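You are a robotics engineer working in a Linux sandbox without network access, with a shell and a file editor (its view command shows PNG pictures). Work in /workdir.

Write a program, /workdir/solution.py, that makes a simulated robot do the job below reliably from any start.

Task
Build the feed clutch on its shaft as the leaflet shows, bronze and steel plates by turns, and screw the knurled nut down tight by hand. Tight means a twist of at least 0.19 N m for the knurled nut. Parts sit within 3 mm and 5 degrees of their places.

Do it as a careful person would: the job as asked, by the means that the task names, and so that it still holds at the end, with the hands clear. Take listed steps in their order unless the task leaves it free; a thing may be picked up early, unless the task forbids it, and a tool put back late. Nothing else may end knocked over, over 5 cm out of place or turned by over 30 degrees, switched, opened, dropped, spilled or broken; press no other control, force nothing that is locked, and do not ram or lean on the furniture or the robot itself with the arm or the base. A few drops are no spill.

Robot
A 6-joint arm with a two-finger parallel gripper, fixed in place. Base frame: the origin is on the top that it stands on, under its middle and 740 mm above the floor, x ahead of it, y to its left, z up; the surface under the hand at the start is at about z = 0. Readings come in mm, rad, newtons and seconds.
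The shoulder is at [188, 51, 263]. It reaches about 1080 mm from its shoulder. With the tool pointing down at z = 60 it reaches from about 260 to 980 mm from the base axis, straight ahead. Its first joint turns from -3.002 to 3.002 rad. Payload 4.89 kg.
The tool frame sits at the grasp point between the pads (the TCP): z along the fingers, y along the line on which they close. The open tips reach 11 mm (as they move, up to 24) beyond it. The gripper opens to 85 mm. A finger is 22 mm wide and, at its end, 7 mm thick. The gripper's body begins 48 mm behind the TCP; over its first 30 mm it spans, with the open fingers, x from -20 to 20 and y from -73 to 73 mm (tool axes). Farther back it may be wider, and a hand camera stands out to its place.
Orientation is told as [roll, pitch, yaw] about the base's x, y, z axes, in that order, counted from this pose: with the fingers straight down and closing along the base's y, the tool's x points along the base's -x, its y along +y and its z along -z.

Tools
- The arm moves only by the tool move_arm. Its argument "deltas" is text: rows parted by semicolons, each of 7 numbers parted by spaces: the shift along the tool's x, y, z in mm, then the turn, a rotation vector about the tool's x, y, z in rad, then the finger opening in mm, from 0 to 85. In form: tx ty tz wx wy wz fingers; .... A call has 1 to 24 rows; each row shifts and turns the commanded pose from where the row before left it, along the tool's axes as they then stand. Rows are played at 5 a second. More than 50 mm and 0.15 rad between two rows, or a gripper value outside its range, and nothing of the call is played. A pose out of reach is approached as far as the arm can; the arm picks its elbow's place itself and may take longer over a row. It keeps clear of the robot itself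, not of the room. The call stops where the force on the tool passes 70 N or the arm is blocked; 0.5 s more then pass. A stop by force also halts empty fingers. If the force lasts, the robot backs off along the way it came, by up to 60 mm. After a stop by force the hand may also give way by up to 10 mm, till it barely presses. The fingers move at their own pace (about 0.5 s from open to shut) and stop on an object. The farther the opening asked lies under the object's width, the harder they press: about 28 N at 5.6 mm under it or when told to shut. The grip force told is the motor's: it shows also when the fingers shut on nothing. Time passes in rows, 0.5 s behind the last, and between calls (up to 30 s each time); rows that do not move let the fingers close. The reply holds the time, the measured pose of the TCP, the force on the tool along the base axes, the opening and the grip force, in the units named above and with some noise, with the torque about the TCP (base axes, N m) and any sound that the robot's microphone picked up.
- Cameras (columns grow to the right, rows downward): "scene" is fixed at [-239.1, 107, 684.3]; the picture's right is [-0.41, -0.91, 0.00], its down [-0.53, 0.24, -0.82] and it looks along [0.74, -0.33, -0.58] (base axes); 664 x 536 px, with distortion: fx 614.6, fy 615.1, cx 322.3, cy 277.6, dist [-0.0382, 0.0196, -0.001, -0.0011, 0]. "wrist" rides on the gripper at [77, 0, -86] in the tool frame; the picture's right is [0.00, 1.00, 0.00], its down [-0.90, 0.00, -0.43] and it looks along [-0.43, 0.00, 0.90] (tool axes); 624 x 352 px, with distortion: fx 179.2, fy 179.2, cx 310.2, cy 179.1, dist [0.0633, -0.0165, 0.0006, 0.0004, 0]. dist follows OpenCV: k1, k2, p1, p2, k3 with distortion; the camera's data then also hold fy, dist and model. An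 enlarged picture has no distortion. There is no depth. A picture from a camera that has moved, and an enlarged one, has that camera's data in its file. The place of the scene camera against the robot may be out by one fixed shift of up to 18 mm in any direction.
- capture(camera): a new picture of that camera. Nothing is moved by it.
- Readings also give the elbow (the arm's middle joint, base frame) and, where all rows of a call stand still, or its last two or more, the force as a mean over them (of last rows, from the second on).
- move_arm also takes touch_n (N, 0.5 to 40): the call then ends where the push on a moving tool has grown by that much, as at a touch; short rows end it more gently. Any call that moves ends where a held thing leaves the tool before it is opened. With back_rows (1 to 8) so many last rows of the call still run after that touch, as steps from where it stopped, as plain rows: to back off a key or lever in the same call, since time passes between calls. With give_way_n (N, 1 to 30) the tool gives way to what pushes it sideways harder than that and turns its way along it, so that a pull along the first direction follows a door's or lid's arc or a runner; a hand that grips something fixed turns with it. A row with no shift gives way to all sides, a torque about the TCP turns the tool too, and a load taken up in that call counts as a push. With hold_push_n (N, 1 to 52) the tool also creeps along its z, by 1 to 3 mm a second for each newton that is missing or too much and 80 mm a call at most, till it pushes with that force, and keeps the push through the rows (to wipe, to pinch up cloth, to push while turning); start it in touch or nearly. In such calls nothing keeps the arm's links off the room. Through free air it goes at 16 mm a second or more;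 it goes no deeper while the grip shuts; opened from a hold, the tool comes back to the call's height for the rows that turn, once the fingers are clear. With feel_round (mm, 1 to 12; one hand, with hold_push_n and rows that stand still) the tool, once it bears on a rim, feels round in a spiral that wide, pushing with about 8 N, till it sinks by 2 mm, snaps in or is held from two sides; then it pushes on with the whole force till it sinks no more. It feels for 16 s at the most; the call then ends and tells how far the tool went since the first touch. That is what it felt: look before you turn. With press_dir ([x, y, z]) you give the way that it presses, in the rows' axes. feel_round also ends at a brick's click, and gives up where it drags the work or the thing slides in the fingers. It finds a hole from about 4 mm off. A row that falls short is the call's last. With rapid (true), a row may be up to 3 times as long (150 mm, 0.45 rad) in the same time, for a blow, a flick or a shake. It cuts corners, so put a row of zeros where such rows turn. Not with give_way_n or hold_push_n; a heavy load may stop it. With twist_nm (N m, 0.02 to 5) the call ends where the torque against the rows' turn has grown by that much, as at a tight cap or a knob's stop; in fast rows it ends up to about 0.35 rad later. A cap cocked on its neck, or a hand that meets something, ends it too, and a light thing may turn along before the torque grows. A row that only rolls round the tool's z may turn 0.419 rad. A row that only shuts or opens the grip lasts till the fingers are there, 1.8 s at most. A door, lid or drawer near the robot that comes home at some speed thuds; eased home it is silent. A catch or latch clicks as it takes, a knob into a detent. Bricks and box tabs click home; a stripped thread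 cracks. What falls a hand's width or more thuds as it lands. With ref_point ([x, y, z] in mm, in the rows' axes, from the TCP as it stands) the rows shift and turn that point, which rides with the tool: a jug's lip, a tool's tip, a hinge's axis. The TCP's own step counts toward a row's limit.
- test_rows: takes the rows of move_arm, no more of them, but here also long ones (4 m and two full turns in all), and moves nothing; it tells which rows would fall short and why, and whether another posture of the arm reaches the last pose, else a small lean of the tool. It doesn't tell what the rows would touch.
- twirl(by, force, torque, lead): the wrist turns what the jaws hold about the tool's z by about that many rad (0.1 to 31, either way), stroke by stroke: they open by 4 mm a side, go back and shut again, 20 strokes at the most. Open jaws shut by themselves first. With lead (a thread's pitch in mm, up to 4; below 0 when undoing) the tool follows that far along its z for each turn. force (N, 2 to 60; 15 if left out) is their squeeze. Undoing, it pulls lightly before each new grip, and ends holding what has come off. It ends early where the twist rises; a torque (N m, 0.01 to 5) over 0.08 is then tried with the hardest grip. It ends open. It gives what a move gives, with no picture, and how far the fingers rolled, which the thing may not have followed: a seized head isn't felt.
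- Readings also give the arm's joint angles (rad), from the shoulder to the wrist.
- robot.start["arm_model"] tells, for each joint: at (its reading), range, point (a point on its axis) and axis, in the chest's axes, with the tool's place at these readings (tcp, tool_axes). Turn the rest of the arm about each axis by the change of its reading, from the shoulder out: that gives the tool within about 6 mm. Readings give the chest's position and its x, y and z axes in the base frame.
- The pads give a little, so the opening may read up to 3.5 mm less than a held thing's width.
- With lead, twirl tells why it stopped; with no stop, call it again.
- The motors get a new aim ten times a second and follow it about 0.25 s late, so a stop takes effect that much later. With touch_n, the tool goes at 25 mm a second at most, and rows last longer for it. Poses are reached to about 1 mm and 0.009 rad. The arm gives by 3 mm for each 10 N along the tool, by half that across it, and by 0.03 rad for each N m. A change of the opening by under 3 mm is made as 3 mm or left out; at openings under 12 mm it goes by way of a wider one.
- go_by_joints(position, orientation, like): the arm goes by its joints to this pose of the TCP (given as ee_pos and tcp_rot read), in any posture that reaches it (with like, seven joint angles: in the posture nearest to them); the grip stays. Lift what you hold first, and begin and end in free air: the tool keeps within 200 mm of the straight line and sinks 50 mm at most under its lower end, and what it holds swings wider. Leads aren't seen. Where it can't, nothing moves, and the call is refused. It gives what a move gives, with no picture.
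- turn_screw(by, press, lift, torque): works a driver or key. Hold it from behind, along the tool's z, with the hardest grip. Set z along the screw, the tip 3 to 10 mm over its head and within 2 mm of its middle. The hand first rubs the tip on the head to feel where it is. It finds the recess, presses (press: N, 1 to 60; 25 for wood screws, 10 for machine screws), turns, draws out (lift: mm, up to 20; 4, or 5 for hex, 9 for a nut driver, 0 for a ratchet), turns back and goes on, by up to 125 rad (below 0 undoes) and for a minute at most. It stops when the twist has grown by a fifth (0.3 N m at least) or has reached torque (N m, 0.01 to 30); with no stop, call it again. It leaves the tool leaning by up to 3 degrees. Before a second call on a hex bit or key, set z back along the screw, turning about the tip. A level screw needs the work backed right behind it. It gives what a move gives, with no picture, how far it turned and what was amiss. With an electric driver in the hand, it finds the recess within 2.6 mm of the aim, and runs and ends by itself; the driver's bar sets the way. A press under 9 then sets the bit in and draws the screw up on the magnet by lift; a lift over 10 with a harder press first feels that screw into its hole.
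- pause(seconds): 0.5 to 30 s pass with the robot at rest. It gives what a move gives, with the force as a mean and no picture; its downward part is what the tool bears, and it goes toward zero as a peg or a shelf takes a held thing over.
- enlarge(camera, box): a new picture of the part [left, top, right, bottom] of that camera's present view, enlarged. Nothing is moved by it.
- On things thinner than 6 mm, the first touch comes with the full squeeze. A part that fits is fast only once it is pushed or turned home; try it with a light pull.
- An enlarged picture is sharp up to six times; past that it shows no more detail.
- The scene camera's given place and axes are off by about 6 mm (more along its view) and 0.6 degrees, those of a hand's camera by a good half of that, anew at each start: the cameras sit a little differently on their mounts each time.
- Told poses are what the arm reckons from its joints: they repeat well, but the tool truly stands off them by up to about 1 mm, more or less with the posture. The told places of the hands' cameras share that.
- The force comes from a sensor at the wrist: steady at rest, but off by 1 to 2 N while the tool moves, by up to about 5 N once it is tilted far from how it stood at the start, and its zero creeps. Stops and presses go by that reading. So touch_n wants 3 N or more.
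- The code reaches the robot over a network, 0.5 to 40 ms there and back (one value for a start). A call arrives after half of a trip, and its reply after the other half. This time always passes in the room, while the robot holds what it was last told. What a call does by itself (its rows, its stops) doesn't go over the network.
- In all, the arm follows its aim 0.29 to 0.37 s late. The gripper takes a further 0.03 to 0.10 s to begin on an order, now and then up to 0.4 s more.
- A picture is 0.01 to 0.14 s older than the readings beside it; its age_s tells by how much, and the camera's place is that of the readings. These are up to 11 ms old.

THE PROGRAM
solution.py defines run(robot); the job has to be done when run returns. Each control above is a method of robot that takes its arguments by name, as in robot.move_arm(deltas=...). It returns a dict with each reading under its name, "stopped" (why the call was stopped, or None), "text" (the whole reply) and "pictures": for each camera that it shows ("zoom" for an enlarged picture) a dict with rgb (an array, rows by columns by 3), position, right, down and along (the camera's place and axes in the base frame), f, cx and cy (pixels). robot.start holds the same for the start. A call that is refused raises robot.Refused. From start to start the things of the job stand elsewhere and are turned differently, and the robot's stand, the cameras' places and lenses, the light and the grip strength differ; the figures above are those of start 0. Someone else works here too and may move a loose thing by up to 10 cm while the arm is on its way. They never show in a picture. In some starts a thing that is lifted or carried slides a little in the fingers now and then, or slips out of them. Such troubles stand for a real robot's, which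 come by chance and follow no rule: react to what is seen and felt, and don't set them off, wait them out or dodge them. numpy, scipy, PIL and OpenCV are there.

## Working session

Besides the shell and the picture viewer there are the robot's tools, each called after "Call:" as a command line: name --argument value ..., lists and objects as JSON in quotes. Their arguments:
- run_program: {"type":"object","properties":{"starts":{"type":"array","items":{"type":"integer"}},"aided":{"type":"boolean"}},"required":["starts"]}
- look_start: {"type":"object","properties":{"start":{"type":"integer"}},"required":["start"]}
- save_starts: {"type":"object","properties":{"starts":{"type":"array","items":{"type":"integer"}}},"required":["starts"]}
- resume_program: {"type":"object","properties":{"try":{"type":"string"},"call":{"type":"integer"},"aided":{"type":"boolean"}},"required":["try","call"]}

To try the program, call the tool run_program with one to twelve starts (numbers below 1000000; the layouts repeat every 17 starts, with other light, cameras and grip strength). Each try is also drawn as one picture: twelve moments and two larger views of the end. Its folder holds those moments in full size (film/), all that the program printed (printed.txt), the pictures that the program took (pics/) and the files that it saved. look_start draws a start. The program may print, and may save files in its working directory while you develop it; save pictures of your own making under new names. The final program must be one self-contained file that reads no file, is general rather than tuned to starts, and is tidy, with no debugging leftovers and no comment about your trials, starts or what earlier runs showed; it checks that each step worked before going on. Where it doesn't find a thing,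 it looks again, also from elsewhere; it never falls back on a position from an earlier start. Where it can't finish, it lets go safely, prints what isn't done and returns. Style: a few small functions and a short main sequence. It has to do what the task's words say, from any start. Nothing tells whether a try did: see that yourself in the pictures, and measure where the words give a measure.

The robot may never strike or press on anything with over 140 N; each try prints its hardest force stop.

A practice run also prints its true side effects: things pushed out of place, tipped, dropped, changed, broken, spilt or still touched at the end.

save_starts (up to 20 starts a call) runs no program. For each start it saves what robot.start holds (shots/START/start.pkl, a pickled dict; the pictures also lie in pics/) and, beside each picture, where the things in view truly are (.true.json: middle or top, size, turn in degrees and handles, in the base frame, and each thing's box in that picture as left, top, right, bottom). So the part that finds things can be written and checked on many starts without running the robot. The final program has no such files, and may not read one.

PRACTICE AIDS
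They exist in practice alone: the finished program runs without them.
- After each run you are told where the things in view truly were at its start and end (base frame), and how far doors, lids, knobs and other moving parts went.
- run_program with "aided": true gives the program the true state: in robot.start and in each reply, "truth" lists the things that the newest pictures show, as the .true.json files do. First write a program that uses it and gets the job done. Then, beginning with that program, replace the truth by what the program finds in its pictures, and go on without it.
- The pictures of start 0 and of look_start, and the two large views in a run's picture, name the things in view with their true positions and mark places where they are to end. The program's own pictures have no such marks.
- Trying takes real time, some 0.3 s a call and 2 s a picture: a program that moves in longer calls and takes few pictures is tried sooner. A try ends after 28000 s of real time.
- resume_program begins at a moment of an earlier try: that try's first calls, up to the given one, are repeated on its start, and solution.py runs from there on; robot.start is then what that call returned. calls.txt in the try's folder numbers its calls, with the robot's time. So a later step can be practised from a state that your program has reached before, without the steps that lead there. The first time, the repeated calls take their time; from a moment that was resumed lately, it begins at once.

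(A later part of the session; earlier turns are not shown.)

```bash
cd /workdir; wc -l src/*; cat src/e_plan.py
```

```text
   92 src/a_geometry.py
  187 src/b_shapes.py
  193 src/c_vision.py
  302 src/d_arm.py
  103 src/e_plan.py
  165 src/f_bench.py
  156 src/g_survey.py
  198 src/h_handling.py
  294 src/i_mounting.py
   62 src/j_main.py
 1752 total

# ------------------------------------------------------ the bench from above

WOOD_TINT = np.array([0.21, 0.35])
BLUE_TINT = np.array([-0.61, -0.46])


def bench_grey(colours):
    """The shade of the grey bench among those of a picture."""
    grey = np.abs(colours[..., 1] + colours[..., 2]) < 0.22
    if grey.sum() < 100:
        return np.median(colours.reshape(-1, 3), 0)
    return np.r_[np.percentile(colours[grey, 0], 30), np.median(colours[grey, 1:], 0)]


class Plan:
    """A square grid on a level plane, on which pictures are seen as from straight above."""

    def __init__(self, centre, half, cell, z):
        steps = np.arange(-half, half + cell, cell)
        x, y = np.meshgrid(centre[0] + steps, centre[1] + steps)
        self.points, self.cell = np.stack([x, y, np.full(x.shape, z)], -1), cell

    def covered(self, view):
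        pixels = view.project(self.points)
        return ((pixels > 1) & (pixels < view.size - 2)).all(-1)

    def paint(self, view, hidden=np.False_):
        """The view's shades with the grey bench as zero, and where it has any."""
        pixels, seen = view.project(self.points), self.covered(view) & ~hidden
        colours = shades(view.sample(cv2.GaussianBlur(view.rgb, (0, 0), 0.7), pixels))
        return (colours - bench_grey(colours[seen | ~seen.any()])) * seen[..., None], seen

    def blend(self, views, feature):
        """A feature of the shades, averaged over the views with more weight on the nearer ones."""
        total, weights = 0, 1e-12
        for view in views:
            colours, seen = self.paint(view)
            weight = seen * (500 / norm(self.points - view.eye, axis=-1)) ** 4
            total, weights = total + weight * feature(colours), weights + weight
        return np.float32(total / weights)

    def kernel_axes(self, half, angle=0.0):
        steps = np.arange(-int(half / self.cell), int(half / self.cell) + 1) * self.cell
        return np.moveaxis(rotated(np.stack(np.meshgrid(steps, steps), -1), -angle), -1, 0)

    @staticmethod
    def stands_out(values, inside, around):
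        return cv2.filter2D(values, -1, np.float32(inside / inside.sum() - around / around.sum()))

    def peaks(self, scores, least, apart):
        """The cells with the best scores, best first and some way apart."""
        scores, cells = scores.copy(), []
        while scores.max() > least and len(cells) < 20:
            cells.append(np.unravel_index(scores.argmax(), scores.shape))
            scores[norm(self.points - self.points[cells[-1]], axis=-1) < apart] = least
        return cells

    def oblongs(self, values, length, width, least, within=np.inf, open_back=False):
        """Frames of oblongs in which the values exceed those round them, and their scores."""
        angles = np.arange(0, 360 if open_back else 180, 3) * DEG
        scores = []
        for angle in angles:
            x, y = self.kernel_axes(np.hypot(length, width) / 2 + 35, angle)
            beyond = np.maximum(np.abs(x) - length / 2, np.abs(y) - width / 2)
            around = (beyond > 0) & (beyond < 25) & ((y < 0) | (not open_back))
            scores.append(self.stands_out(values, beyond <= 0, around))
        best, turn = np.max(scores, 0), angles[np.argmax(scores, 0)]
        best[apart(self.points, self.points.mean((0, 1))) > within] = least
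        return [(best[cell], pose((*self.points[cell][:2], 0), (0, 0, turn[cell])))
                for cell in self.peaks(best, least, max(length, width))]


def woody(colours):
    return likeness(colours, WOOD_TINT * 1.15, 0.25)


def stand_guesses(views):
    """Poses of blue plates, those amid wood and away from white paper first."""
    plan = Plan(AXIS, 1100, 6, 12)
    wood = cv2.GaussianBlur(plan.blend(views, woody), (0, 0), 200 / plan.cell)
    paper = cv2.blur(plan.blend(views, lambda colours: colours[..., 0] > 0.4), (25, 25))
    blue = plan.blend(views, lambda colours: likeness(colours, BLUE_TINT, 0.4))
    return [frame for _, frame in plan.oblongs(blue * np.sqrt(wood / wood.max()) * (1 - paper), 120, 84, 0.1)]


def sightings(view, plan, kinds, hidden, strictness):
    """Patches that have the colour and size of a kind of part: (strength, kind, place)."""
    colours, seen = plan.paint(view, hidden)
    ground = cv2.medianBlur(np.uint8(np.clip(colours * 100 + 128, 0, 255)), int(60 / plan.cell) * 2 + 1) / 100 - 1.28
    odd = np.clip(norm((colours - ground) * (1, 2, 2), axis=-1) / 0.3 - 0.3, 0, 1) * seen
    light = np.float32(colours[..., 0])
    mottled = np.clip(np.abs(light - cv2.GaussianBlur(light, (0, 0), 4 / plan.cell)) / 0.08 - 0.3, 0, 1)
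    mottled *= cv2.erode(np.uint8(seen & (np.abs(colours[..., 1] + colours[..., 2]) < 0.3)), np.ones((3, 3)))
    radii = np.hypot(*plan.kernel_axes(45))
    whole = cv2.erode(np.uint8(plan.covered(view)), np.uint8(radii < 25))
    found = []
    for kind in kinds:
        values = np.float32(mottled if kind is SPLINED_HUB else odd * kind.suits(colours))
        beyond = radii - kind.shape.radius
        scores = plan.stands_out(values, beyond < 0, (beyond > 3) & (beyond < 12)) * whole
        found += [(scores[cell], kind, plan.points[cell]) for cell in plan.peaks(scores, strictness * kind.plain, 45)]
    return found
```

```bash
cd /workdir; cat src/h_handling.py
```

```text
# ------------------------------------------------------ taking and putting down

SPARE_OPENING = 12.0
HOVER = 45.0


def backed(tools, distance):
    return tools @ pose((0, 0, -distance))


def grasp_pose(kind, way, lean, grip):
    """The tool's pose in the part's frame. A positive lean brings the camera over the part."""
    height, beyond = grip
    turned = pose(height * UP, (0, 0, way * DEG)) @ pose(turn=(0, lean * DEG, 0))
    return backed(turned @ TOOL_DOWN, tip_reach(kind.width) - beyond)


def lies_low(tools):
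    """Whether hand or wrist would come down among things that the camera has not seen."""
    return (-tools[:, 2, 2] < np.cos(66 * DEG)) | (posture(tools)[1][..., 2].min(1) < 100)


def plan_grasp(arm, bench, part, shift=np.zeros(3)):
    """The tool's pose for the grasp that has room and leans least, or None."""
    kind, best = part.kind, (-np.inf, None)
    things, floors = bench.obstacles(but=part, floors=False), bench.under_fingers(kind)
    wide, shut = hand_balls(kind.width + SPARE_OPENING), hand_balls(kind.width)
    for lean in sorted([*range(-32, 181, 8), *range(-48, -180, -8)], key=abs):
        awkward = 0.08 * abs(lean) + 3 * (abs(lean) > kind.lean)
        if 6 - awkward < best[0]:
            break
        ranks = np.repeat(range(len(kind.grips)), len(kind.ways))
        grasps = np.stack([grasp_pose(kind, way, lean, grip) for grip in kind.grips for way in kind.ways])
        tools = pose(shift) @ part.frame @ grasps
        room = np.min([clearance(backed(tools, back), wide, things) for back in (0, 10, 20, 30, HOVER)], 0)
        above = np.min([clearance(backed(tools, back), wide, floors) for back in range(0, 25, 4)], 0)
        above = np.minimum(above, clearance(tools, shut, floors))
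        merit = np.minimum(room, 6) - awkward - ranks - 0.2 * arm.effort(tools) - (tools[:, 2, 2] > -0.62)
        merit -= 0.5 * np.maximum(2.5 - above, 0)
        merit[(room < 0) | (above < 0.3) | lies_low(tools)] = -np.inf
        best = max(best, (merit.max(), tools[merit.argmax()]), key=lambda choice: choice[0])
    return best[1]


def look_at(arm, bench, part):
    shape = part.kind.shape
    return arm.close_up(part.middle, shape.radius + shape.height / 3 + 16, bench.hiding(part.middle, but=part))


def approach(arm, bench, part):
    """Brings the hand over a loose part and measures its pose from two places on the way."""
    kind, goal = part.kind, plan_grasp(arm, bench, part)
    yaw = bearing_of(part.middle) if goal is None else yaw_of(goal @ TOOL_DOWN)
    aside = min((70 * heading(yaw + turn * DEG) for turn in (90, -90)),
                key=lambda shift: abs(apart(part.middle + shift, AXIS) - 580))
    visit(arm, bench, part.middle + aside + 150 * UP, yaw)
    far = look_at(arm, bench, part)
    score, seen = bench.locate(part, far)
    trace('far', far, score=score, part=seen)
    if score < 0.3:
        raise Setback(f"the {kind.name} is no longer where it was seen")
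    part.frame = seen.frame
    goal = plan_grasp(arm, bench, part)
    if goal is None:
        visit(arm, bench, part.middle - aside + 110 * UP, yaw)
    else:
        arm.travel(backed(goal, HOVER), bench.obstacles())
    near = look_at(arm, bench, part)
    score, seen = bench.locate(part, near, far)
    trace('near', near, score=score, part=seen)
    if score < 0.28:
        raise Setback(f"the {kind.name} has moved")
    part.frame = seen.frame


def take(arm, bench, part):
    """Closes the fingers on a part whose pose is known."""
    kind, goal = part.kind, plan_grasp(arm, bench, part)
    if goal is None:
        raise Setback(f"there is no room to take hold of the {kind.name}")
    arm.opening = kind.width + SPARE_OPENING
    arm.travel(backed(goal, HOVER - 15), bench.obstacles(but=part))
    if not arm.line(goal, touch_n=6) and norm((arm.tool - goal)[:3, 3]) > 2.5:
        arm.line(backed(goal, HOVER))
        raise Setback(f"the fingers met something on the way to the {kind.name}")
    if kind.shape.height < 6 and clearance(goal[None], hand_balls(kind.width), [TABLE, *bench.floors()])[0] < 1.5:
        arm.line(raised(goal, -7), step=1, touch_n=4)
        arm.line(raised(arm.tool, tip_reach(kind.width) - tip_reach(arm.opening)))
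    arm.grip(0)
    trace('gripped', None, gap=arm.gap, off=(arm.tool - goal)[:3, 3], lean=np.arccos(-(inv(goal) @ part.frame)[2, 2].clip(-1, 1)) / DEG)
    if not -6 < arm.gap - kind.width < 3:
        arm.grip(kind.width + SPARE_OPENING)
        arm.line(backed(goal, HOVER))
        raise Setback(f"the fingers did not close on the {kind.name}")
    arm.held = Part(kind, inv(arm.tool) @ part.frame)


def tracks(bench, part):
    """Ways along which the part can slide on its floor without meeting anything, the short ones first."""
    rims, blocks = carry(part.frame, part.kind.shape.rims[::4]) + 2 * UP, bench.obstacles(but=part)
    floors = set(bench.supports(part.kind, part.middle, 15))
    for length, way in product((25, 50, 80, 120), CHANCE.permutation(range(0, 360, 20))):
        track = np.linspace(0, length, 9)[:, None] * heading(way * DEG)
        gaps = np.min([block.distance(rims + track[:, None]).min(1) for block in blocks], 0)
        same_floor = floors.issuperset(bench.supports(part.kind, part.middle + track[-1], 15))
        if same_floor and gaps.min() > min(gaps[0], 1) - 1:
            yield track


def plan_drag(arm, bench, part):
    """The shut hand's pose just over the part, and a shift after which there is room to grip the part."""
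    blocks, top = bench.obstacles(but=part), carry(part.frame, part.kind.shape.rims)[:, 2].max()
    leans, yaws = np.array(list(product((0, 15, -15, 30, -30, 45, -45), range(0, 360, 30)))).T * DEG
    tips = [pose((*part.middle[:2], top + 3 + 9 * abs(lean)), yaw * UP) @ pose(turn=(0, lean, 0))
            for lean, yaw in zip(leans, yaws)]
    tools = backed(np.stack(tips) @ TOOL_DOWN, tip_reach(0))
    for track in tracks(bench, part):
        room = np.min([clearance(pose(shift) @ tools, hand_balls(0), blocks) for shift in (30 * UP, *track)], 0)
        merit = np.where(room > 3, np.minimum(room, 10) - 12 * np.abs(leans) - 0.2 * arm.effort(tools), -np.inf)
        if room.max() > 3 and all(plan_grasp(arm, bench, part, share * track[-1]) is not None for share in (0.8, 1)):
            return tools[merit.argmax()], track[-1]
    raise Setback(f"there is no room to take hold of the {part.kind.name}")


def drag_clear(arm, bench, part):
    """Slides a part that lies too close to something into the open, with the fingertips on its top."""
    tool, shift = plan_drag(arm, bench, part)
    arm.opening = 0.0
    arm.travel(raised(tool, 30), bench.obstacles())
    arm.line(raised(tool, -14), step=3, touch_n=4)
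    trace('drag', None, down=(arm.tool - tool)[2, 3], shift=shift, lean=tilt_of(tool @ TOOL_DOWN) / DEG)
    arm.press(5, part.middle, shift=shift)
    arm.line(raised(arm.aim, 40))
    part.frame = pose(shift) @ part.frame
    bench.fallen.add(part.kind)


def pick_up(arm, bench, part):
    bench.doubts.append(part.middle)
    approach(arm, bench, part)
    if plan_grasp(arm, bench, part) is None:
        return drag_clear(arm, bench, part)
    take(arm, bench, part)
    bench.doubts.pop()
    bench.loose.remove(part)
    arm.line(raised(arm.aim, 25), touch_n=15)
    if arm.stopped:
        raise Setback(f"the {part.kind.name} did not come up")


def is_awkward(held):
    """Whether the part sits too much aslant in the fingers to go on the shaft."""
    return np.arccos(-held.frame[2, 2].clip(-1, 1)) > (held.kind.lean + 7) * DEG


def free_places(bench, radius):
    """Clear places on the boards, those at an easy distance from the robot first."""
    grid = [(x, y, BOARD.height) for x, y in product(range(-105, 106, 15), range(-90, 91, 15))]
    places = np.vstack([carry(board, grid) for board in bench.boards])
    room = np.min([block.distance(places + 10 * UP) for block in bench.obstacles(floors=False)], 0) - radius
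    merit = np.minimum(room, 50) - 0.1 * np.abs(apart(places, AXIS) - 580)
    return [places[i] for i in np.argsort(-merit) if room[i] > 12]


def plan_put_down(arm, bench):
    """The tool's pose that stands the held part on a clear place, upright if the hand has room for that."""
    held = arm.held
    things, floors = bench.obstacles(floors=False), [TABLE, *bench.floors()]
    level = inv(held.frame)
    towards_plumb = unit(np.cross(level[:3, 2], -UP))
    places = free_places(bench, held.kind.shape.radius)[:60:3]
    for tilt, place in product((0, 15, 30, 45, 60, 68, 90, 135, 180), places):
        frame = pose(turn=tilt * DEG * towards_plumb) @ pose(-UP * held.kind.shape.height / 2)
        frame = raised(frame, -carry(frame, held.kind.shape.rims)[:, 2].min())
        tools = np.stack([pose(place, yaw * DEG * UP) @ frame @ level for yaw in range(0, 360, 15)])
        wide = hand_balls(arm.gap + SPARE_OPENING)
        room = np.min([clearance(t, wide, things) for t in (tools, backed(tools, HOVER), raised(tools, 20))], 0)
        merit = np.minimum(room, 15) - arm.effort(tools)
        merit[(room < 4) | (clearance(tools, hand_balls(arm.gap), floors) < -3) | lies_low(tools)] = -np.inf
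        if merit.max() > -np.inf:
            return tools[merit.argmax()]
    raise Setback(f"there is no room to put the {held.kind.name} down")


def put_down(arm, bench):
    """Stands the held part on a board, so that it can be taken afresh."""
    goal = plan_put_down(arm, bench)
    arm.travel(raised(goal, 20), bench.obstacles())
    arm.line(raised(goal, -15), step=2, touch_n=4)
    part = arm.carried()
    trace('put', None, part=part, stop=arm.stopped[:40])
    arm.let_go(SPARE_OPENING)
    if tilt_of(part.frame) < 55 * DEG:
        part.frame = at_height(upright(part.frame), BOARD.height)
    bench.loose.append(part)
    arm.line(backed(arm.aim, HOVER))
```

```bash
cd /workdir; cat src/f_bench.py src/g_survey.py
```

```text
class Bench:
    """What is known of the things on the bench."""

    PEDESTAL = 24.0

    def __init__(self):
        self.stand, self.grey = None, None
        self.boards, self.leaflet, self.pegs = [], [], []
        self.loose, self.stack = [], []
        self.fallen = set()      # the kinds of part that may lie any way up
        self.doubts = []         # places where a part was looked for in vain
        self.searches = 0        # how often the bench was searched in vain
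        self.unchecked = False   # the next part may be on the shaft already
        self.tamps = 0           # how often it was found caught there
        self.tight = False

    def missing(self):
        """The parts that are neither on the shaft nor known to lie anywhere."""
        return Counter(ORDER[len(self.stack):]) - Counter(part.kind for part in self.loose)

    def due(self):
        return ORDER[len(self.stack)]

    def next_part(self):
        """Of the loose parts of the kind that is due, the one that lies flattest and nearest."""
        parts = [part for part in self.loose if part.kind is self.due()]
        centre = self.stand[:3, 3]
        return min(parts, key=lambda part: apart(part.middle, centre) + 900 * tilt_of(part.frame), default=None)

    def seat(self, count=None):
        """Where the next part belongs, or the one that follows so many."""
        return raised(self.stand, SHAFT_SEAT + sum(part.kind.rise for part in self.stack[:count]))

    def floors(self, wider=0):
        plates = [Block(raised(board, 7), (134, 124, 7), 6 + wider) for board in self.boards]
        return plates + ([] if self.stand is None else [Block(raised(self.stand, 6), (54, 36, 6), 6)])

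    def fixtures(self):
        return [*ROBOT_FOOT, *self.leaflet, *self.pegs]

    def shaft(self):
        if self.stand is None:
            return []
        bolts = [post(self.stand @ pose((x, y, 0)), 7, 19) for x, y in product((-48, 48), (-30, 30))]
        return [post(self.stand, 22, 27), post(self.stand, 8, SHAFT_TOP + 2), *bolts]

    def built(self):
        """The parts on the shaft. The hub's flange lies within the drum, so only its splines count."""
        return [post(part.frame, 15, HUB.height) if part.kind is SPLINED_HUB else part.block(0) for part in self.stack]

    def obstacles(self, but=None, floors=True):
        parts = [part.block() for part in self.loose if part is not but] + self.built()
        return self.fixtures() + self.shaft() + parts + ([TABLE, *self.floors()] if floors else [])

    def under_fingers(self, kind):
        """What the fingertips may only just clear. The lugs of bronze plates are held outside the drum."""
        return [TABLE, *self.floors(wider=4), *([] if kind is BRONZE_PLATE else self.built())]

    def hiding(self, place, but=None):
        """Tests for points in the things that stand near a place."""
        near = [part.hides for part in self.loose + self.stack if part is not but and apart(part.middle, place) < 110]
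        return near + [lambda points: STAND.contains(carry(inv(self.stand), points))]

    def occupied(self, place):
        return any(apart(part.middle, place) < part.kind.shape.radius + 14 for part in self.loose)

    def add(self, part):
        """Notes a loose part, and the peg that it sits on."""
        self.loose.append(part)
        known = any(apart(peg.frame[:3, 3], part.middle) < 15 for peg in self.pegs)
        if abs(part.frame[2, 3] - self.PEDESTAL) < 1 and not known:
            radius = min(part.kind.shape.radius - 3, 22)
            self.pegs += [post(at_height(part.frame, 0), *size) for size in ((radius, self.PEDESTAL), (radius - 6, 30))]

    def supports(self, kind, place, doubt):
        """The heights on which a part may rest at a place that is known to within `doubt`."""
        gaps = [(floor.distance(place, level=True), 2 * floor.half[2]) for floor in self.floors()]
        heights = [top for gap, top in gaps if gap < doubt] + [0.0] * all(gap > -doubt for gap, _ in gaps)
        return heights + [self.PEDESTAL] * (kind.shape.height < 6 and BOARD.height in heights)

    def rested(self, kind, frame, eye, highest=False):
        """The pose shifted along the line of sight till the part rests on the nearest or the highest support."""
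        if kind.reversible and tilt_of(frame) > np.pi / 2:
            frame = frame @ pose(kind.shape.height * UP, (np.pi, 0, 0))
        sight = unit(frame[:3, 3] - eye)
        if tilt_of(frame) < 8 * DEG:
            drops = np.array(self.supports(kind, frame[:3, 3], 4)) - frame[2, 3]
            drop = max(drops) if highest else drops[np.abs(drops - 2).argmin()]
            return pose(sight / sight[2] * drop) @ upright(frame)
        frame = frame @ spin(0 if kind.folds else np.arctan2(frame[2, 1], frame[2, 0]))
        shifts = np.arange(-20, 20, 0.5)[:, None] * sight
        rims = carry(frame, kind.shape.rims) + shifts[:, None]
        gaps = np.array([floor.distance(rims).min(1) for floor in (TABLE, *self.floors())])
        afloat, sunk = np.abs(gaps).min(0).clip(0, 2), (-2 - gaps.min(0)).clip(0)
        return pose(shifts[np.argmin(afloat + 3 * sunk + 0.25 * norm(shifts, axis=1))]) @ frame

    def tilts(self, kind, place):
        """The tilts in degrees at which a part may have come to rest about a place."""
        shape, fallen = kind.shape, kind in self.fallen
        props = [abs(floor.distance(place, level=True)) for floor in self.floors()]
        if fallen:
            props += [block.distance(place, level=True) for block in self.pegs + self.fixtures() + self.shaft()]
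            props += [part.block().distance(place, level=True) for part in self.loose if apart(part.middle, place) > 12]
        propped = min(props) < shape.radius + 12
        if shape.height < 6:
            return [15, 40] * bool(fallen and propped)
        return [18, 30, 45] * bool(propped) + ([90] if kind.reversible else [90, 110, 180]) * fallen

    def postures(self, kind, place):
        """Poses in which a part may lie about a place: the flat ones and the others."""
        shape = kind.shape
        turns = np.arange(0, 2 * np.pi / kind.folds, 12 * DEG)[:8] if kind.folds else [0]
        heights = self.supports(kind, place, 20)
        flat, leaning = [pose((*place[:2], z), (0, 0, turn)) for z in heights for turn in turns], []
        for tilt, way, turn in product(self.tilts(kind, place), range(0, 360, 30), turns[::2]):
            frame = pose(place, heading(way * DEG) * tilt * DEG) @ pose(-UP * shape.height / 2, (0, 0, turn))
            leaning.append(raised(frame, min(heights) - carry(frame, shape.rims)[:, 2].min()))
        return flat, leaning

    def looks_right(self, kind, frame, view):
        """Whether the part has its kind's colour, allowing for shadow, sheen and glare that washes it out."""
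        shade = view.shade_of(kind.shape, frame) - self.grey
        gains = (1, 1.6) if shade[0] > 0.55 else (1,)
        return max(kind.suits(shade * (1, gain, gain), shadow=0.3, sheen=0.6) for gain in gains) > 0.25

    def locate(self, part, *views):
        """Fits a part to one or two views, near where it is thought to lie: (score, part)."""
        kind, place = part.kind, part.middle
        flat, leaning = self.postures(kind, place)
        score, frame = fit_in_views(kind, flat, views, (9, 9, 9, 1e-4, 1e-4, 0.3))
        if leaning:
            other, tilted = fit_in_views(kind, [*leaning, part.frame], views, (9, 9, 3, 0.2, 0.2, 0.3))
            likely = any(abs(tilt_of(tilted) / DEG - tilt) < 20 for tilt in self.tilts(kind, place))
            if other > score + 0.04 and tilt_of(tilted) > 8 * DEG and likely:
                score, frame = other, tilted
        score *= self.looks_right(kind, frame, views[0])
        return score, Part(kind, self.rested(kind, frame, views[0].eye, highest=len(views) == 1))

    def forget(self, kind):
        """Gives up where the parts of a kind were thought to be."""
        self.loose = [part for part in self.loose if part.kind is not kind]
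        self.fallen.add(kind)

    def forget_all(self):
        """Gives up what was learnt of the bench, so that it is studied afresh."""
        self.boards, self.leaflet, self.pegs, self.loose, self.doubts = [], [], [], [], []
        self.searches += 1

    def out_of_sight(self, points, eye, margin=10):
        """Which points on the bench lie in or behind fixed things, or far from the job."""
        rays = points[..., None, :] + np.linspace(0, 0.7, 30)[:, None] * (eye - points)[..., None, :]
        blocks = (*ROBOT_FOOT, *self.leaflet, post(self.stand, 22 if self.stack else 0, self.seat()[2, 3] + 30))
        hidden = np.min([block.distance(rays).min(-1) for block in blocks], 0) < margin
        near_job = np.min([floor.distance(points, level=True) for floor in self.floors()], 0) < 230
        return hidden | ~near_job


def leaflet_blocks(edge):
    """The two leaves of the standing leaflet and the wall behind it, from the frame of its lower front edge."""
    front = edge @ pose(turn=(60 * DEG, 0, 0)) @ pose((0, 158, -4))
    back = edge @ pose((0, 220, 0), (104 * DEG, 0, 0)) @ pose((0, 140, 0))
    wall = Block(edge @ pose((0, 290, 500)), (900, 100, 500))
    return [Block(front, (211, 158, 4), margin=2), Block(back, (211, 140, 4), margin=10), wall]


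# ------------------------------------------------------------ looking about

def visit(arm, bench, place, yaw):
    """Brings the open hand, pointing down, as near to the place as there is room for."""
    shifts = sorted(product(range(-300, 301, 30), range(-300, 301, 30), (0, 70)), key=norm)
    for near in np.array_split(shifts, range(20, len(shifts), 100)):
        tools = np.stack([looking_down(place + shift, yaw) for shift in near])
        free = (clearance(tools, hand_balls(85), bench.obstacles()) > 25) & (posture(tools)[0] > 8)
        if free.any():
            arm.opening = 85.0
            return arm.travel(tools[free.argmax()], bench.obstacles())
    raise Setback("a place to look from is out of reach")


def find_stand(arm, bench):
    """Finds the blue plate with the shaft, going round the robot if the first pictures do not show it."""
    views = [View(picture, white_balance(picture)) for picture in arm.robot.start["pictures"].values()]
    for bearing in (0, -50, 50, -100, 100, -150, 150):
        for guess in stand_guesses(views)[:2]:
            place = guess[:3, 3]
            if not 250 < apart(place, AXIS) < 900:
                continue
            visit(arm, bench, place + 400 * UP, bearing_of(place))
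            view = arm.close_up(place + 50 * UP, 130)
            turned = [guess @ spin(turn) for turn in np.arange(0, np.pi, 8 * DEG)]
            score, frame = search(STAND, turned, view, 50, (20, 20, 3, 0.01, 0.01, 0.2))
            if score > 0.3:
                return upright(frame)
        visit(arm, bench, AXIS + 520 * heading(bearing * DEG) + 420 * UP, bearing * DEG)
        views = arm.panorama()
    raise Setback("the shaft is nowhere to be seen")


def calibrate(views, stand):
    """Fits the camera's seat on the hand and the stand's pose together: (mount error, stand)."""
    def unpack(values):
        return pose(values[:3], values[3:6]), pose((*values[6:8], 0), (0, 0, values[8]))

    def misses(values):
        error, frame = unpack(values)
        parts = [np.arctan(v.misfit(m, frame, v.told @ error)) * np.sqrt(m[3]) for v, m in zip(views, matches)]
        return np.concatenate([*parts, values[:3] / 3, values[3:6] / 0.007])

    frames = [search(STAND, [stand], view, 14, (9, 9, 9, 0.02, 0.02, 0.1))[1] for view in views]
    values = np.r_[np.zeros(6), stand[:2, 3], yaw_of(stand)]
    for reach in (1.0, 1.0, 0.7):
        matches = [view.match(STAND, frame, reach) for view, frame in zip(views, frames)]
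        values = least_squares(misses, values, x_scale=[1, 1, 1, 0.01, 0.01, 0.01, 1, 1, 0.01]).x
        error, stand = unpack(values)
        frames = [stand] * len(views)
        for view in views:
            view.camera = view.told @ error
    return error, stand


def find_furniture(bench, views):
    """Finds the two parts boards and the leaflet."""
    centre = bench.stand[:3, 3]
    plan = Plan(centre, 640, 4, BOARD.height)
    boards = plan.oblongs(plan.blend(views, woody), 280, 260, 0.4)[:2]
    bench.boards = [refine(BOARD, board, views, (6, 6, 0.1, 0.001, 0.001, 0.05), (6, 4, 2))[1] for _, board in boards]
    plan = Plan(centre, 520, 4, 0)
    paper = plan.blend(views, lambda colours: np.clip(colours[..., 0] / 0.5, 0, 1))
    sheets = plan.oblongs(paper, 420, 60, 0.45, within=340, open_back=True)
    trace('furniture', None, boards=[(round(float(a), 2), b[:2, 3]) for a, b in boards], sheets=[(round(float(a), 2), b[:2, 3], round(yaw_of(b) / DEG)) for a, b in sheets])
    if len(boards) < 2 or not sheets:
        bench.searches += 1
        raise Setback("the parts boards or the leaflet are not to be seen")
    bench.leaflet = leaflet_blocks(sheets[0][1] @ pose((0, -30, 0)))


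def study_stand(arm, bench):
    """Looks at the stand from all sides and two heights, and learns the bench and the camera from that."""
    stand = find_stand(arm, bench)
    place = stand[:3, 3] * (1, 1, 0)
    rolls = (np.array([-135, -45, 45, 135]) + (0, -20, 20)[bench.searches % 3]) * DEG
    close, wide = [], []
    for yaw, aside in zip(bearing_of(place) + rolls, (-80, -80, 80, 80)):
        visit(arm, bench, place + 340 * UP + aside * heading(bearing_of(place) + np.pi / 2), yaw)
        close.append(arm.close_up(place + 50 * UP, 100))
        wide += arm.panorama()
    arm.mount_error, bench.stand = calibrate(close, stand)
    for view in wide:
        view.camera = view.told @ arm.mount_error
        trace('wide', view)
    bench.grey = np.percentile([bench_grey(shades(view.rgb[::4, ::4])) for view in wide], 35, axis=0)
    find_furniture(bench, wide)
    place = bench.stand[:3, 3]
    for yaw in bearing_of(place) + rolls[::-1]:
        visit(arm, bench, place + 170 * UP, yaw)
        close += [arm.close_up(place + 12 * UP, 75), arm.close_up(place + 110 * UP, 30)]
    arm.mount_error, bench.stand = calibrate(close, bench.stand)
    for view in close:
        trace('cal', view, stand=bench.stand)


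def lookouts(bench):
    """Places and headings from which the bench is searched, first along the row of boards, then beside it.

    Each new search turns the camera on, and every other one is made from lower down.
    """
    first, second = (board[:3, 3] for board in bench.boards)
    row = unit((second - first) * (1, 1, 0))
    row *= np.sign(row @ (first + second - 2 * AXIS)) or 1
    yaw, height = np.arctan2(row[1], row[0]) + 100 * DEG * bench.searches, (330, 220)[bench.searches % 2]
    for aside, turn in ((0, 0), (130, 0.6), (-130, -0.6)):
        for along in (-450, -150, 150, 450)[::-1 if aside > 0 else 1]:
            place = (first + second) / 2 + along * row + aside * np.cross(UP, row)
            yield np.r_[place[:2], height], yaw + turn


def identify(arm, bench):
    """Yields the missing parts that show from where the tool is: (score, part)."""
    seen, strictness = [], max(0.5, 0.75 ** bench.searches)
    for view in arm.panorama():
        plan = Plan(view.eye, 400, 2.5, 22)
        hidden = bench.out_of_sight(plan.points[::3, ::3], view.eye).repeat(3, 0).repeat(3, 1)
        seen += sightings(view, plan, set(bench.missing()), hidden[:len(plan.points), :len(plan.points)], strictness)
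    seen.sort(key=lambda sighting: -sighting[0])
    while seen:
        place = seen[0][2]
        here = {kind: at for _, kind, at in seen[::-1] if apart(at, place) < 25}
        seen = [sighting for sighting in seen if apart(sighting[2], place) >= 25]
        doubtful = sum(apart(doubt, place) < 25 for doubt in bench.doubts) > 1
        if bench.occupied(place) or doubtful or here.keys().isdisjoint(bench.missing()):
            continue
        view = arm.close_up(place, 55, bench.hiding(place))
        fits = [bench.locate(Part(kind, pose(at - UP * kind.shape.height / 2)), view) for kind, at in here.items()]
        trace('fit', view, here=here, fits=fits)
        score, part = max(fits, key=lambda fit: fit[0])
        if score > 0.3 and not bench.out_of_sight(part.middle, view.eye, margin=0):
            yield score, part


def survey(arm, bench):
    """Looks for the parts whose places are not known. A poor fit counts only if no good one turns up."""
    here, poor = (arm.tool[:3, 3] * (1, 1, 0) + 300 * UP, yaw_of(arm.tool @ TOOL_DOWN)), []
    for place, yaw in [here] * bool(bench.fallen) + list(lookouts(bench)):
        visit(arm, bench, place, yaw)
        for score, part in identify(arm, bench):
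            if score > 0.45:
                bench.add(part)
            else:
                poor.append((score, part))
        if not bench.missing():
            break
    for _, part in sorted(poor, key=lambda fit: -fit[0]):
        if part.kind in bench.missing() and not bench.occupied(part.middle):
            bench.add(part)
    trace('survey', None, missing=[k.name for k in bench.missing().elements()])
    if bench.next_part() is None:
        bench.doubts, bench.loose, bench.unchecked = [], [], True
        bench.searches += 1
        raise Setback(f"the {bench.due().name} is nowhere to be seen")
```

```bash
cd /workdir; cat src/d_arm.py src/j_main.py
```

```text
# ------------------------------------------------------ the arm and its room

AXIS = np.array([60.0, 0.0, 0.0])
MAST = np.array([-55.0, -165.0, 0.0])
SHOULDER_Z, UPPER_ARM, FOREARM = 263.0, 425.0, 392.0
WRIST_ASIDE, WRIST_LINK, TOOL_LENGTH = 134.0, 100.0, 242.0
TOOL_DOWN = pose(turn=(0, np.pi, 0))
CHANCE = np.random.default_rng(0)


def tip_reach(opening):
    """How far the fingertips stand beyond the TCP."""
    return np.interp(opening, (0, 20, 35, 50, 60, 70, 85), (23.9, 24.2, 23.1, 20.9, 18.9, 16.4, 11.1))


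def hand_balls(opening):
    """Balls (x, y, z, radius in the tool frame) that fill out fingers, gripper, camera and flange."""
    pad, tip = opening / 2, tip_reach(opening)
    half = [(x, pad + 3.5, tip - 3.5, 3.5) for x in (-8, 0, 8)]
    half += [(x, pad + 6, tip - back, 6) for x in (-5.5, 5.5) for back in (12, 22, 32)]
    half += [(x, pad + out, tip - 50, 12) for x in (-7, 7) for out in (8, 21)]
    half += [(0, 0.6 * pad + 34, -62, 17), (0, 48, -84, 18), (0, 20, -70, 21), (0, 22, -110, 18),
             (-47, 12, -90, 16), (-47, 12, -108, 16), (82, 9, -92, 19)]
    middle = [(x, 0, -59, 11) for x in (-9, 0, 9)] + [(-21, 0, -110, 18), (21, 0, -110, 18), (52, 0, -110, 10)]
    middle += [(0, 0, z, 45) for z in (-140, -175, -210, -245, -265)]
    return np.vstack([half, np.multiply(half, (1, -1, 1, 1)), middle])


def in_fingers(tool, opening):
    """A test for points that lie in the fingers or in the gripper's body."""
    def test(points):
        x, y, z = np.moveaxis(np.abs(carry(inv(tool), points) - (0, 0, tip_reach(opening) - 200)), -1, 0)
        fingers = (y > opening / 2 - 1) & (y < opening / 2 + 16) & (x < 12.5) & (z < 201)
        return fingers | (y < 75) & (x < 21) & (z < 162) & ((y > opening / 2 - 8) | (z < 135))
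    return test


def bearing_of(place):
    return np.arctan2(place[1] - AXIS[1], place[0] - AXIS[0])


def wrist_axes(places, z_axes):
    """For tool places and directions: the wrist's middle, and the arm's forward, side and wrist-link axes."""
    wrist = places - TOOL_LENGTH * z_axes
    x, y, _ = (wrist - AXIS).T
    bearing = np.arctan2(y, x) - np.arcsin(np.minimum(WRIST_ASIDE / np.hypot(x, y), 1))
    forward = np.stack([np.cos(bearing), np.sin(bearing), 0 * bearing], 1)
    side = np.cross(UP, forward)
    return wrist, forward, side, unit(np.cross(z_axes, side))


def roll_of(tools):
    """The angle of the last joint at these tool poses."""
    link = wrist_axes(tools[:, :3, 3], tools[:, :3, 2])[3]
    x_axes = tools[:, :3, 0]
    return np.arctan2((x_axes * np.cross(link, tools[:, :3, 2])).sum(1), -(x_axes * link).sum(1))


def tools_at(places, z_axes, rolls):
    link = wrist_axes(places, z_axes)[3]
    x_axes = np.sin(rolls)[:, None] * np.cross(link, z_axes) - np.cos(rolls)[:, None] * link
    tools = np.tile(np.eye(4), (len(places), 1, 1))
    tools[:, :3] = np.stack([x_axes, np.cross(z_axes, x_axes), z_axes, places], 2)
    return tools


def posture(tools):
    """For tool poses: how far within reach each is, and balls that fill out wrist and forearm."""
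    wrist, forward, side, link = wrist_axes(tools[:, :3, 3], tools[:, :3, 2])
    knee = wrist - WRIST_LINK * link
    out, up = ((knee - AXIS) * forward).sum(1), knee[:, 2] - SHOULDER_Z
    span = np.hypot(out, up)
    bend = np.clip((span ** 2 + UPPER_ARM ** 2 - FOREARM ** 2) / (2 * span * UPPER_ARM), -1, 1)
    lift = np.arctan2(up, out) + np.arccos(bend)
    elbow = AXIS + SHOULDER_Z * UP + UPPER_ARM * (np.cos(lift)[:, None] * forward + np.sin(lift)[:, None] * UP)
    end = knee - WRIST_ASIDE * side
    centres = [wrist - d * link for d in (50, 100, 125)] + [knee - d * side for d in (50, 90, 134, 160)]
    centres += [end + share * (elbow - end) for share in (0.12, 0.25, 0.4, 0.55, 0.7, 0.85, 1)]
    centres = np.stack(centres, 1)
    spare = np.minimum.reduce([UPPER_ARM + FOREARM - 4 - span, span - 155, out - 110,
                               apart(centres, MAST).min(1) - 92, 200 * (3.0 - np.abs(roll_of(tools))),
                               200 * (0.85 - np.abs((side * tools[:, :3, 2]).sum(1)))])
    return spare, np.concatenate([centres, np.full(centres.shape[:2] + (1,), 46.0)], 2)


@dataclass
class Block:
    """An obstacle: a box about its frame's origin, its upright corners rounded by `rounding`."""
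    frame: np.ndarray
    half: tuple
    rounding: float = 0.0
    margin: float = 0.0

    def distance(self, points, level=False):
        """How far the points lie outside it, or with `level` outside its ground plan."""
        def outside(a, b):
            return np.hypot(np.maximum(a, 0), np.maximum(b, 0)) + np.minimum(np.maximum(a, b), 0)

        x, y, z = np.moveaxis(np.abs(carry(inv(self.frame), points)) - self.half, -1, 0)
        beside = outside(x, y) - self.rounding
        return (beside if level else outside(beside, z)) - self.margin

    def contains(self, points):
        return self.distance(points) < -self.margin


def post(frame, radius, height, margin=0.0):
    return Block(frame @ pose((0, 0, height / 2)), (0, 0, height / 2), radius, margin)


TABLE = Block(pose((0, 0, -500)), (3000, 3000, 500))
ROBOT_FOOT = [Block(pose((-50, -52, 83.7)), (202, 164.5, 17), margin=3), post(pose(AXIS), 80, 330)]


def clearance(tools, balls, blocks):
    """For each tool pose the least gap between the blocks and the arm with these balls on its tool."""
    spare, arm = posture(tools)
    centres = np.einsum("nij,kj->nki", tools[:, :3, :3], balls[:, :3]) + tools[:, None, :3, 3]
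    centres = np.concatenate([centres, arm[..., :3]], 1)
    radii = np.r_[balls[:, 3], arm[0, :, 3]]
    gaps = np.min([(block.distance(centres) - radii).min(1) for block in blocks], 0)
    return np.where(spare < 0, spare - 100, gaps)


def straight(start, goal, step=45.0):
    """Poses along a straight line, the goal included."""
    change = offset(goal, start)
    count = int(max(norm(change[:3]) / step, norm(change[3:]) / 0.14)) + 1
    return [nudged(start, change * (i + 1) / count) for i in range(count)]


def swing(start, goal):
    """Poses along a curve round the robot that keeps the last joint within its range."""
    ends = np.stack([start, goal])
    x, y, z = (ends[:, :3, 3] - AXIS).T
    states = np.c_[np.hypot(x, y), np.arctan2(y, x), z, roll_of(ends), ends[:, :3, 2]]
    for count in range(1, 200):
        radius, bearing, z, roll, *z_axes = np.linspace(*states, count + 1).T
        places = AXIS + np.stack([radius * np.cos(bearing), radius * np.sin(bearing), z], 1)
        tools = tools_at(places, unit(np.stack(z_axes, 1)), roll)
        steps = inv(tools[:-1]) @ tools[1:]
        turns = Rotation.from_matrix(steps[:, :3, :3]).magnitude()
        if norm(steps[:, :3, 3], axis=1).max() < 47 and turns.max() < 0.142:
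            return list(tools[1:])
    raise Setback("there is no smooth way between two poses")


def looking_down(place, yaw):
    return pose(place, (0, 0, yaw)) @ TOOL_DOWN


def overhead(tool, height, least_radius=0):
    """The pose above this one, drawn in or out till it is in reach."""
    radius = max(apart(tool[:3, 3], AXIS), least_radius)
    radii = np.maximum(radius + np.array(sorted(range(-300, 200, 15), key=abs)), 180)
    places = AXIS + radii[:, None] * heading(bearing_of(tool[:3, 3])) + max(height, tool[2, 3]) * UP
    tools = tools_at(places, np.tile(tool[:3, 2], (len(places), 1)), np.repeat(roll_of(tool[None]), len(places)))
    return tools[np.argmax(posture(tools)[0] > 3)]


def stepped_out(tool):
    """The pose itself, or a chance one nearby that is higher up and perhaps more upright."""
    size = CHANCE.choice((0, 0, 0, 25, 60, 130))
    place = tool[:3, 3] + size * (heading(CHANCE.uniform(0, 2 * np.pi)) + CHANCE.uniform(0.2, 1.2) * UP)
    z_axis = unit(tool[:3, 2] - CHANCE.choice((0, size / 25)) * UP)
    return tools_at(place[None], z_axis[None], roll_of(tool[None]))[0]


def ways(start, goal):
    """Ways between two poses as (room to be kept, corners): first straight up, across and down, then with detours."""
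    plain = list(product((0, 420), (0, 120, 190, 260, 340, 420)))
    for room, (radius, height) in product((22, 8, 1), plain):
        yield room, [start, overhead(start, height, radius), overhead(goal, height, radius), goal]
    for room in np.repeat((8, 1), 300):
        first, last, (radius, height) = stepped_out(start), stepped_out(goal), CHANCE.choice(plain)
        yield room, [start, first, overhead(first, height, radius), overhead(last, height, radius), last, goal]


class Arm:
    """Moves the tool by poses. `held` is the part in the fingers, with its pose in the tool frame."""

    def __init__(self, robot):
        self.robot, self.lens = robot, robot.start["pictures"]["wrist"]
        self.opening, self.held = 85.0, None
        self.gains, self.mount_error = white_balance(self.lens), np.eye(4)
        self.note(robot.start)
        self.aim = self.goal = self.tool
        self.failures = []

    def note(self, reply):
        self.tool = pose(reply["ee_pos"], Rotation.from_euler("xyz", reply["tcp_rot"]).as_rotvec()) @ TOOL_DOWN
        self.gap, self.twist = reply["finger_gap"], reply["ft_torque"][2]
        self.stopped = reply.get("stopped") or ""

    def carried(self):
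        """The held part with its pose in the base frame."""
        return Part(self.held.kind, self.tool @ self.held.frame)

    def play(self, tools, **options):
        """Goes through the poses; tells whether it got to the end without a stop."""
        for first in range(0, len(tools), 24):
            aims = [self.aim, *tools[first:first + 24]]
            steps = [inv(a) @ b for a, b in zip(aims, aims[1:])]
            rows = [" ".join(f"{v:.5f}" for v in (*step[:3, 3], *turn_of(step), self.opening)) for step in steps]
            self.note(self.robot.move_arm(deltas="; ".join(rows), **options))
            self.aim = aims[-1]
            short = self.stopped or norm((self.tool - self.aim)[:3, 3]) > 6
            if "left the tool" in self.stopped:
                self.gap = self.robot.pause(seconds=1)["finger_gap"]
            self.aim = nudged(self.aim, offset(self.tool, self.aim) * (1 if short else 0.3))
            if self.held and self.gap < self.held.kind.width - 12:
                name, self.held = self.held.kind.name, None
                raise Setback(f"the {name} slipped out of the fingers")
            if short:
                return False
        return True

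    def line(self, goal, step=45.0, **options):
        return self.play(straight(self.aim, goal, step), **options)

    def settle(self, goal):
        """Goes to a goal in free air and takes out what is left of the arm's error there."""
        for _ in range(4):
            self.line(goal)
            if apart(self.tool[:3, 3], goal[:3, 3]) < 0.5 and abs((self.tool - goal)[2, 3]) < 1:
                break
            self.aim = nudged(self.aim, 0.5 * offset(self.tool, self.aim))

    def press(self, force, centre, turn=0.0, shift=np.zeros(3)):
        """Presses down lightly, and meanwhile shifts, or turns about an upright axis as long as that goes easily."""
        shares = np.linspace(0, 1, int(abs(turn) / 0.035 + min(norm(shift) / 0.6, 20)) + 4)[1:]
        options = dict(twist_nm=0.12) if turn else {}
        self.play([pose(centre + share * shift, share * turn * UP) @ pose(-centre) @ self.aim for share in shares],
                  hold_push_n=force, press_dir=(-self.aim[2, :3]).tolist(), **options)
        self.aim = self.tool

    def twirl(self, **options):
        self.note(self.robot.twirl(**options))
        self.aim, self.opening = self.tool, self.gap

    def grip(self, opening):
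        self.opening = float(np.clip(opening, 0, 85))
        self.play([self.aim])

    def let_go(self, spare):
        self.held = None
        self.grip(self.gap + spare)

    def balls(self):
        """Balls that fill out the hand and what it holds, in the tool frame."""
        if self.held is None:
            return np.vstack([hand_balls(self.gap), hand_balls(self.opening)])
        rims = carry(self.held.frame, self.held.kind.shape.rims[::12])
        return np.vstack([hand_balls(self.gap), np.c_[rims, np.ones(len(rims))]])

    def route(self, goal, blocks):
        """Poses that lead to the goal with as much room as can be had, or None."""
        balls = self.balls()
        ends = clearance(np.stack([self.aim, goal]), balls, blocks)
        for room, corners in ways(self.aim, goal):
            legs = [swing(a, b) for a, b in zip(corners, corners[1:]) if not np.allclose(a, b, atol=0.01)]
            tools = [tool for leg in legs for tool in leg + leg[-1:]][:-1] or [goal]
            fine = np.array([t for a, b in zip([self.aim] + tools, tools) for t in straight(a, b, 12)])
            away = [norm(fine[:, :3, 3] - end[:3, 3], axis=1) for end in (self.aim, goal)]
            wanted = np.minimum(*(gap - 2 + 0.1 * distance for gap, distance in zip(ends, away)))
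            if (clearance(fine, balls, blocks) > np.minimum(wanted, room)).all():
                return tools
        return None

    def effort(self, tools):
        """How unwelcome poses are: for rolling the wrist, and for being like one at which a step failed."""
        rolls = roll_of(tools)
        effort = np.abs(rolls - roll_of(self.aim[None])) + np.abs(rolls) + 9 * (np.abs(rolls) > 2.6)
        for failed in self.failures:
            near = norm((tools - failed)[:, :3, 3], axis=1) < 70
            effort += 12 * near * (norm((tools - failed)[:, :3, :3], axis=(1, 2)) < 0.6)
        return effort

    def travel(self, goal, blocks):
        """Goes to the goal round the blocks."""
        self.goal, tools = goal, self.route(goal, blocks)
        if tools is None:
            raise Setback("there is no free way to the next pose")
        if not self.play(tools):
            raise Setback(f"the arm did not get to its next pose ({self.stopped or 'out of reach'})")

    def picture(self, box, blockers=()):
        zoom = self.robot.enlarge(camera="wrist", box=[int(round(v)) for v in box])["pictures"]["zoom"]
        return View(zoom, self.gains, self.mount_error, [in_fingers(self.tool, self.gap), *blockers])

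    def panorama(self):
        """Two pictures that span the camera's view ahead of the fingers."""
        rows, columns = self.lens["rgb"].shape[:2]
        return [self.picture((left * columns, 0, (left + 0.58) * columns, 0.58 * rows)) for left in (0, 0.42)]

    def close_up(self, point, radius, blockers=()):
        """An enlarged picture of the ball with this radius about the point."""
        size, focal = np.array(self.lens["rgb"].shape[1::-1]), self.lens["f"]
        x, y, z = carry(inv(self.tool @ CAMERA), point)
        half = np.clip(focal * radius * norm((x, y, z)) / z ** 2 / size[1], 1 / 12, 1 / 2) * size
        middle = np.clip((self.lens["cx"] + focal * x / z, self.lens["cy"] + focal * y / z), half, size - half)
        return self.picture(np.r_[middle - half, middle + half], blockers)


# -------------------------------------------------------------------- the job

PATIENCE = 60


def advance(arm, bench):
    """Takes the step of the job that is due."""
    if not bench.leaflet:
        study_stand(arm, bench)
    elif len(bench.stack) == len(ORDER):
        tighten(arm, bench)
    elif arm.held and is_awkward(arm.held):
        put_down(arm, bench)
    elif arm.held:
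        mount(arm, bench)
    elif bench.unchecked:
        check_shaft(arm, bench)
    elif bench.next_part() is None:
        survey(arm, bench)
    else:
        pick_up(arm, bench, bench.next_part())


def withdraw(arm, bench):
    """Puts down what is in the fingers and takes the open hand up and clear."""
    if arm.held:
        put_down(arm, bench)
    visit(arm, bench, arm.tool[:3, 3] * (1, 1, 0) + 300 * UP, yaw_of(arm.tool @ TOOL_DOWN))


def recover(arm, bench):
    """Forgets what may no longer be true after a setback, and gets clear."""
    arm.failures.append(arm.goal)
    if bench.leaflet and len(bench.stack) < len(ORDER) and not arm.held:
        bench.forget(bench.due())
        bench.unchecked |= bool(apart(arm.tool[:3, 3], bench.stand[:3, 3]) < 40)
    try:
        withdraw(arm, bench)
    except (Setback, arm.robot.Refused) as setback:
        print(f"Setback while getting clear: {setback}.")
    if not bench.stack and not arm.held and len(arm.failures) % 3 == 0:
        bench.forget_all()


def run(robot):
    arm, bench, steps = Arm(robot), Bench(), Counter()
    arm, bench = trace_begin(robot, arm, bench)
    while not bench.tight and steps[len(bench.stack)] < PATIENCE:
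        steps[len(bench.stack)] += 1
        trace_step(arm, bench)
        try:
            advance(arm, bench)
        except (Setback, robot.Refused) as setback:
            print(f"Setback: {setback}.")
            trace('setback', None, why=setback)
            steps[len(bench.stack)] += 4
            recover(arm, bench)
    recover(arm, bench)
    undone = [f"fit the {kind.name}" for kind in ORDER[len(bench.stack):]] + ["tighten the knurled nut"]
    print("The clutch is built and its nut is tight." if bench.tight else f"Not done: {', '.join(undone)}.")
```

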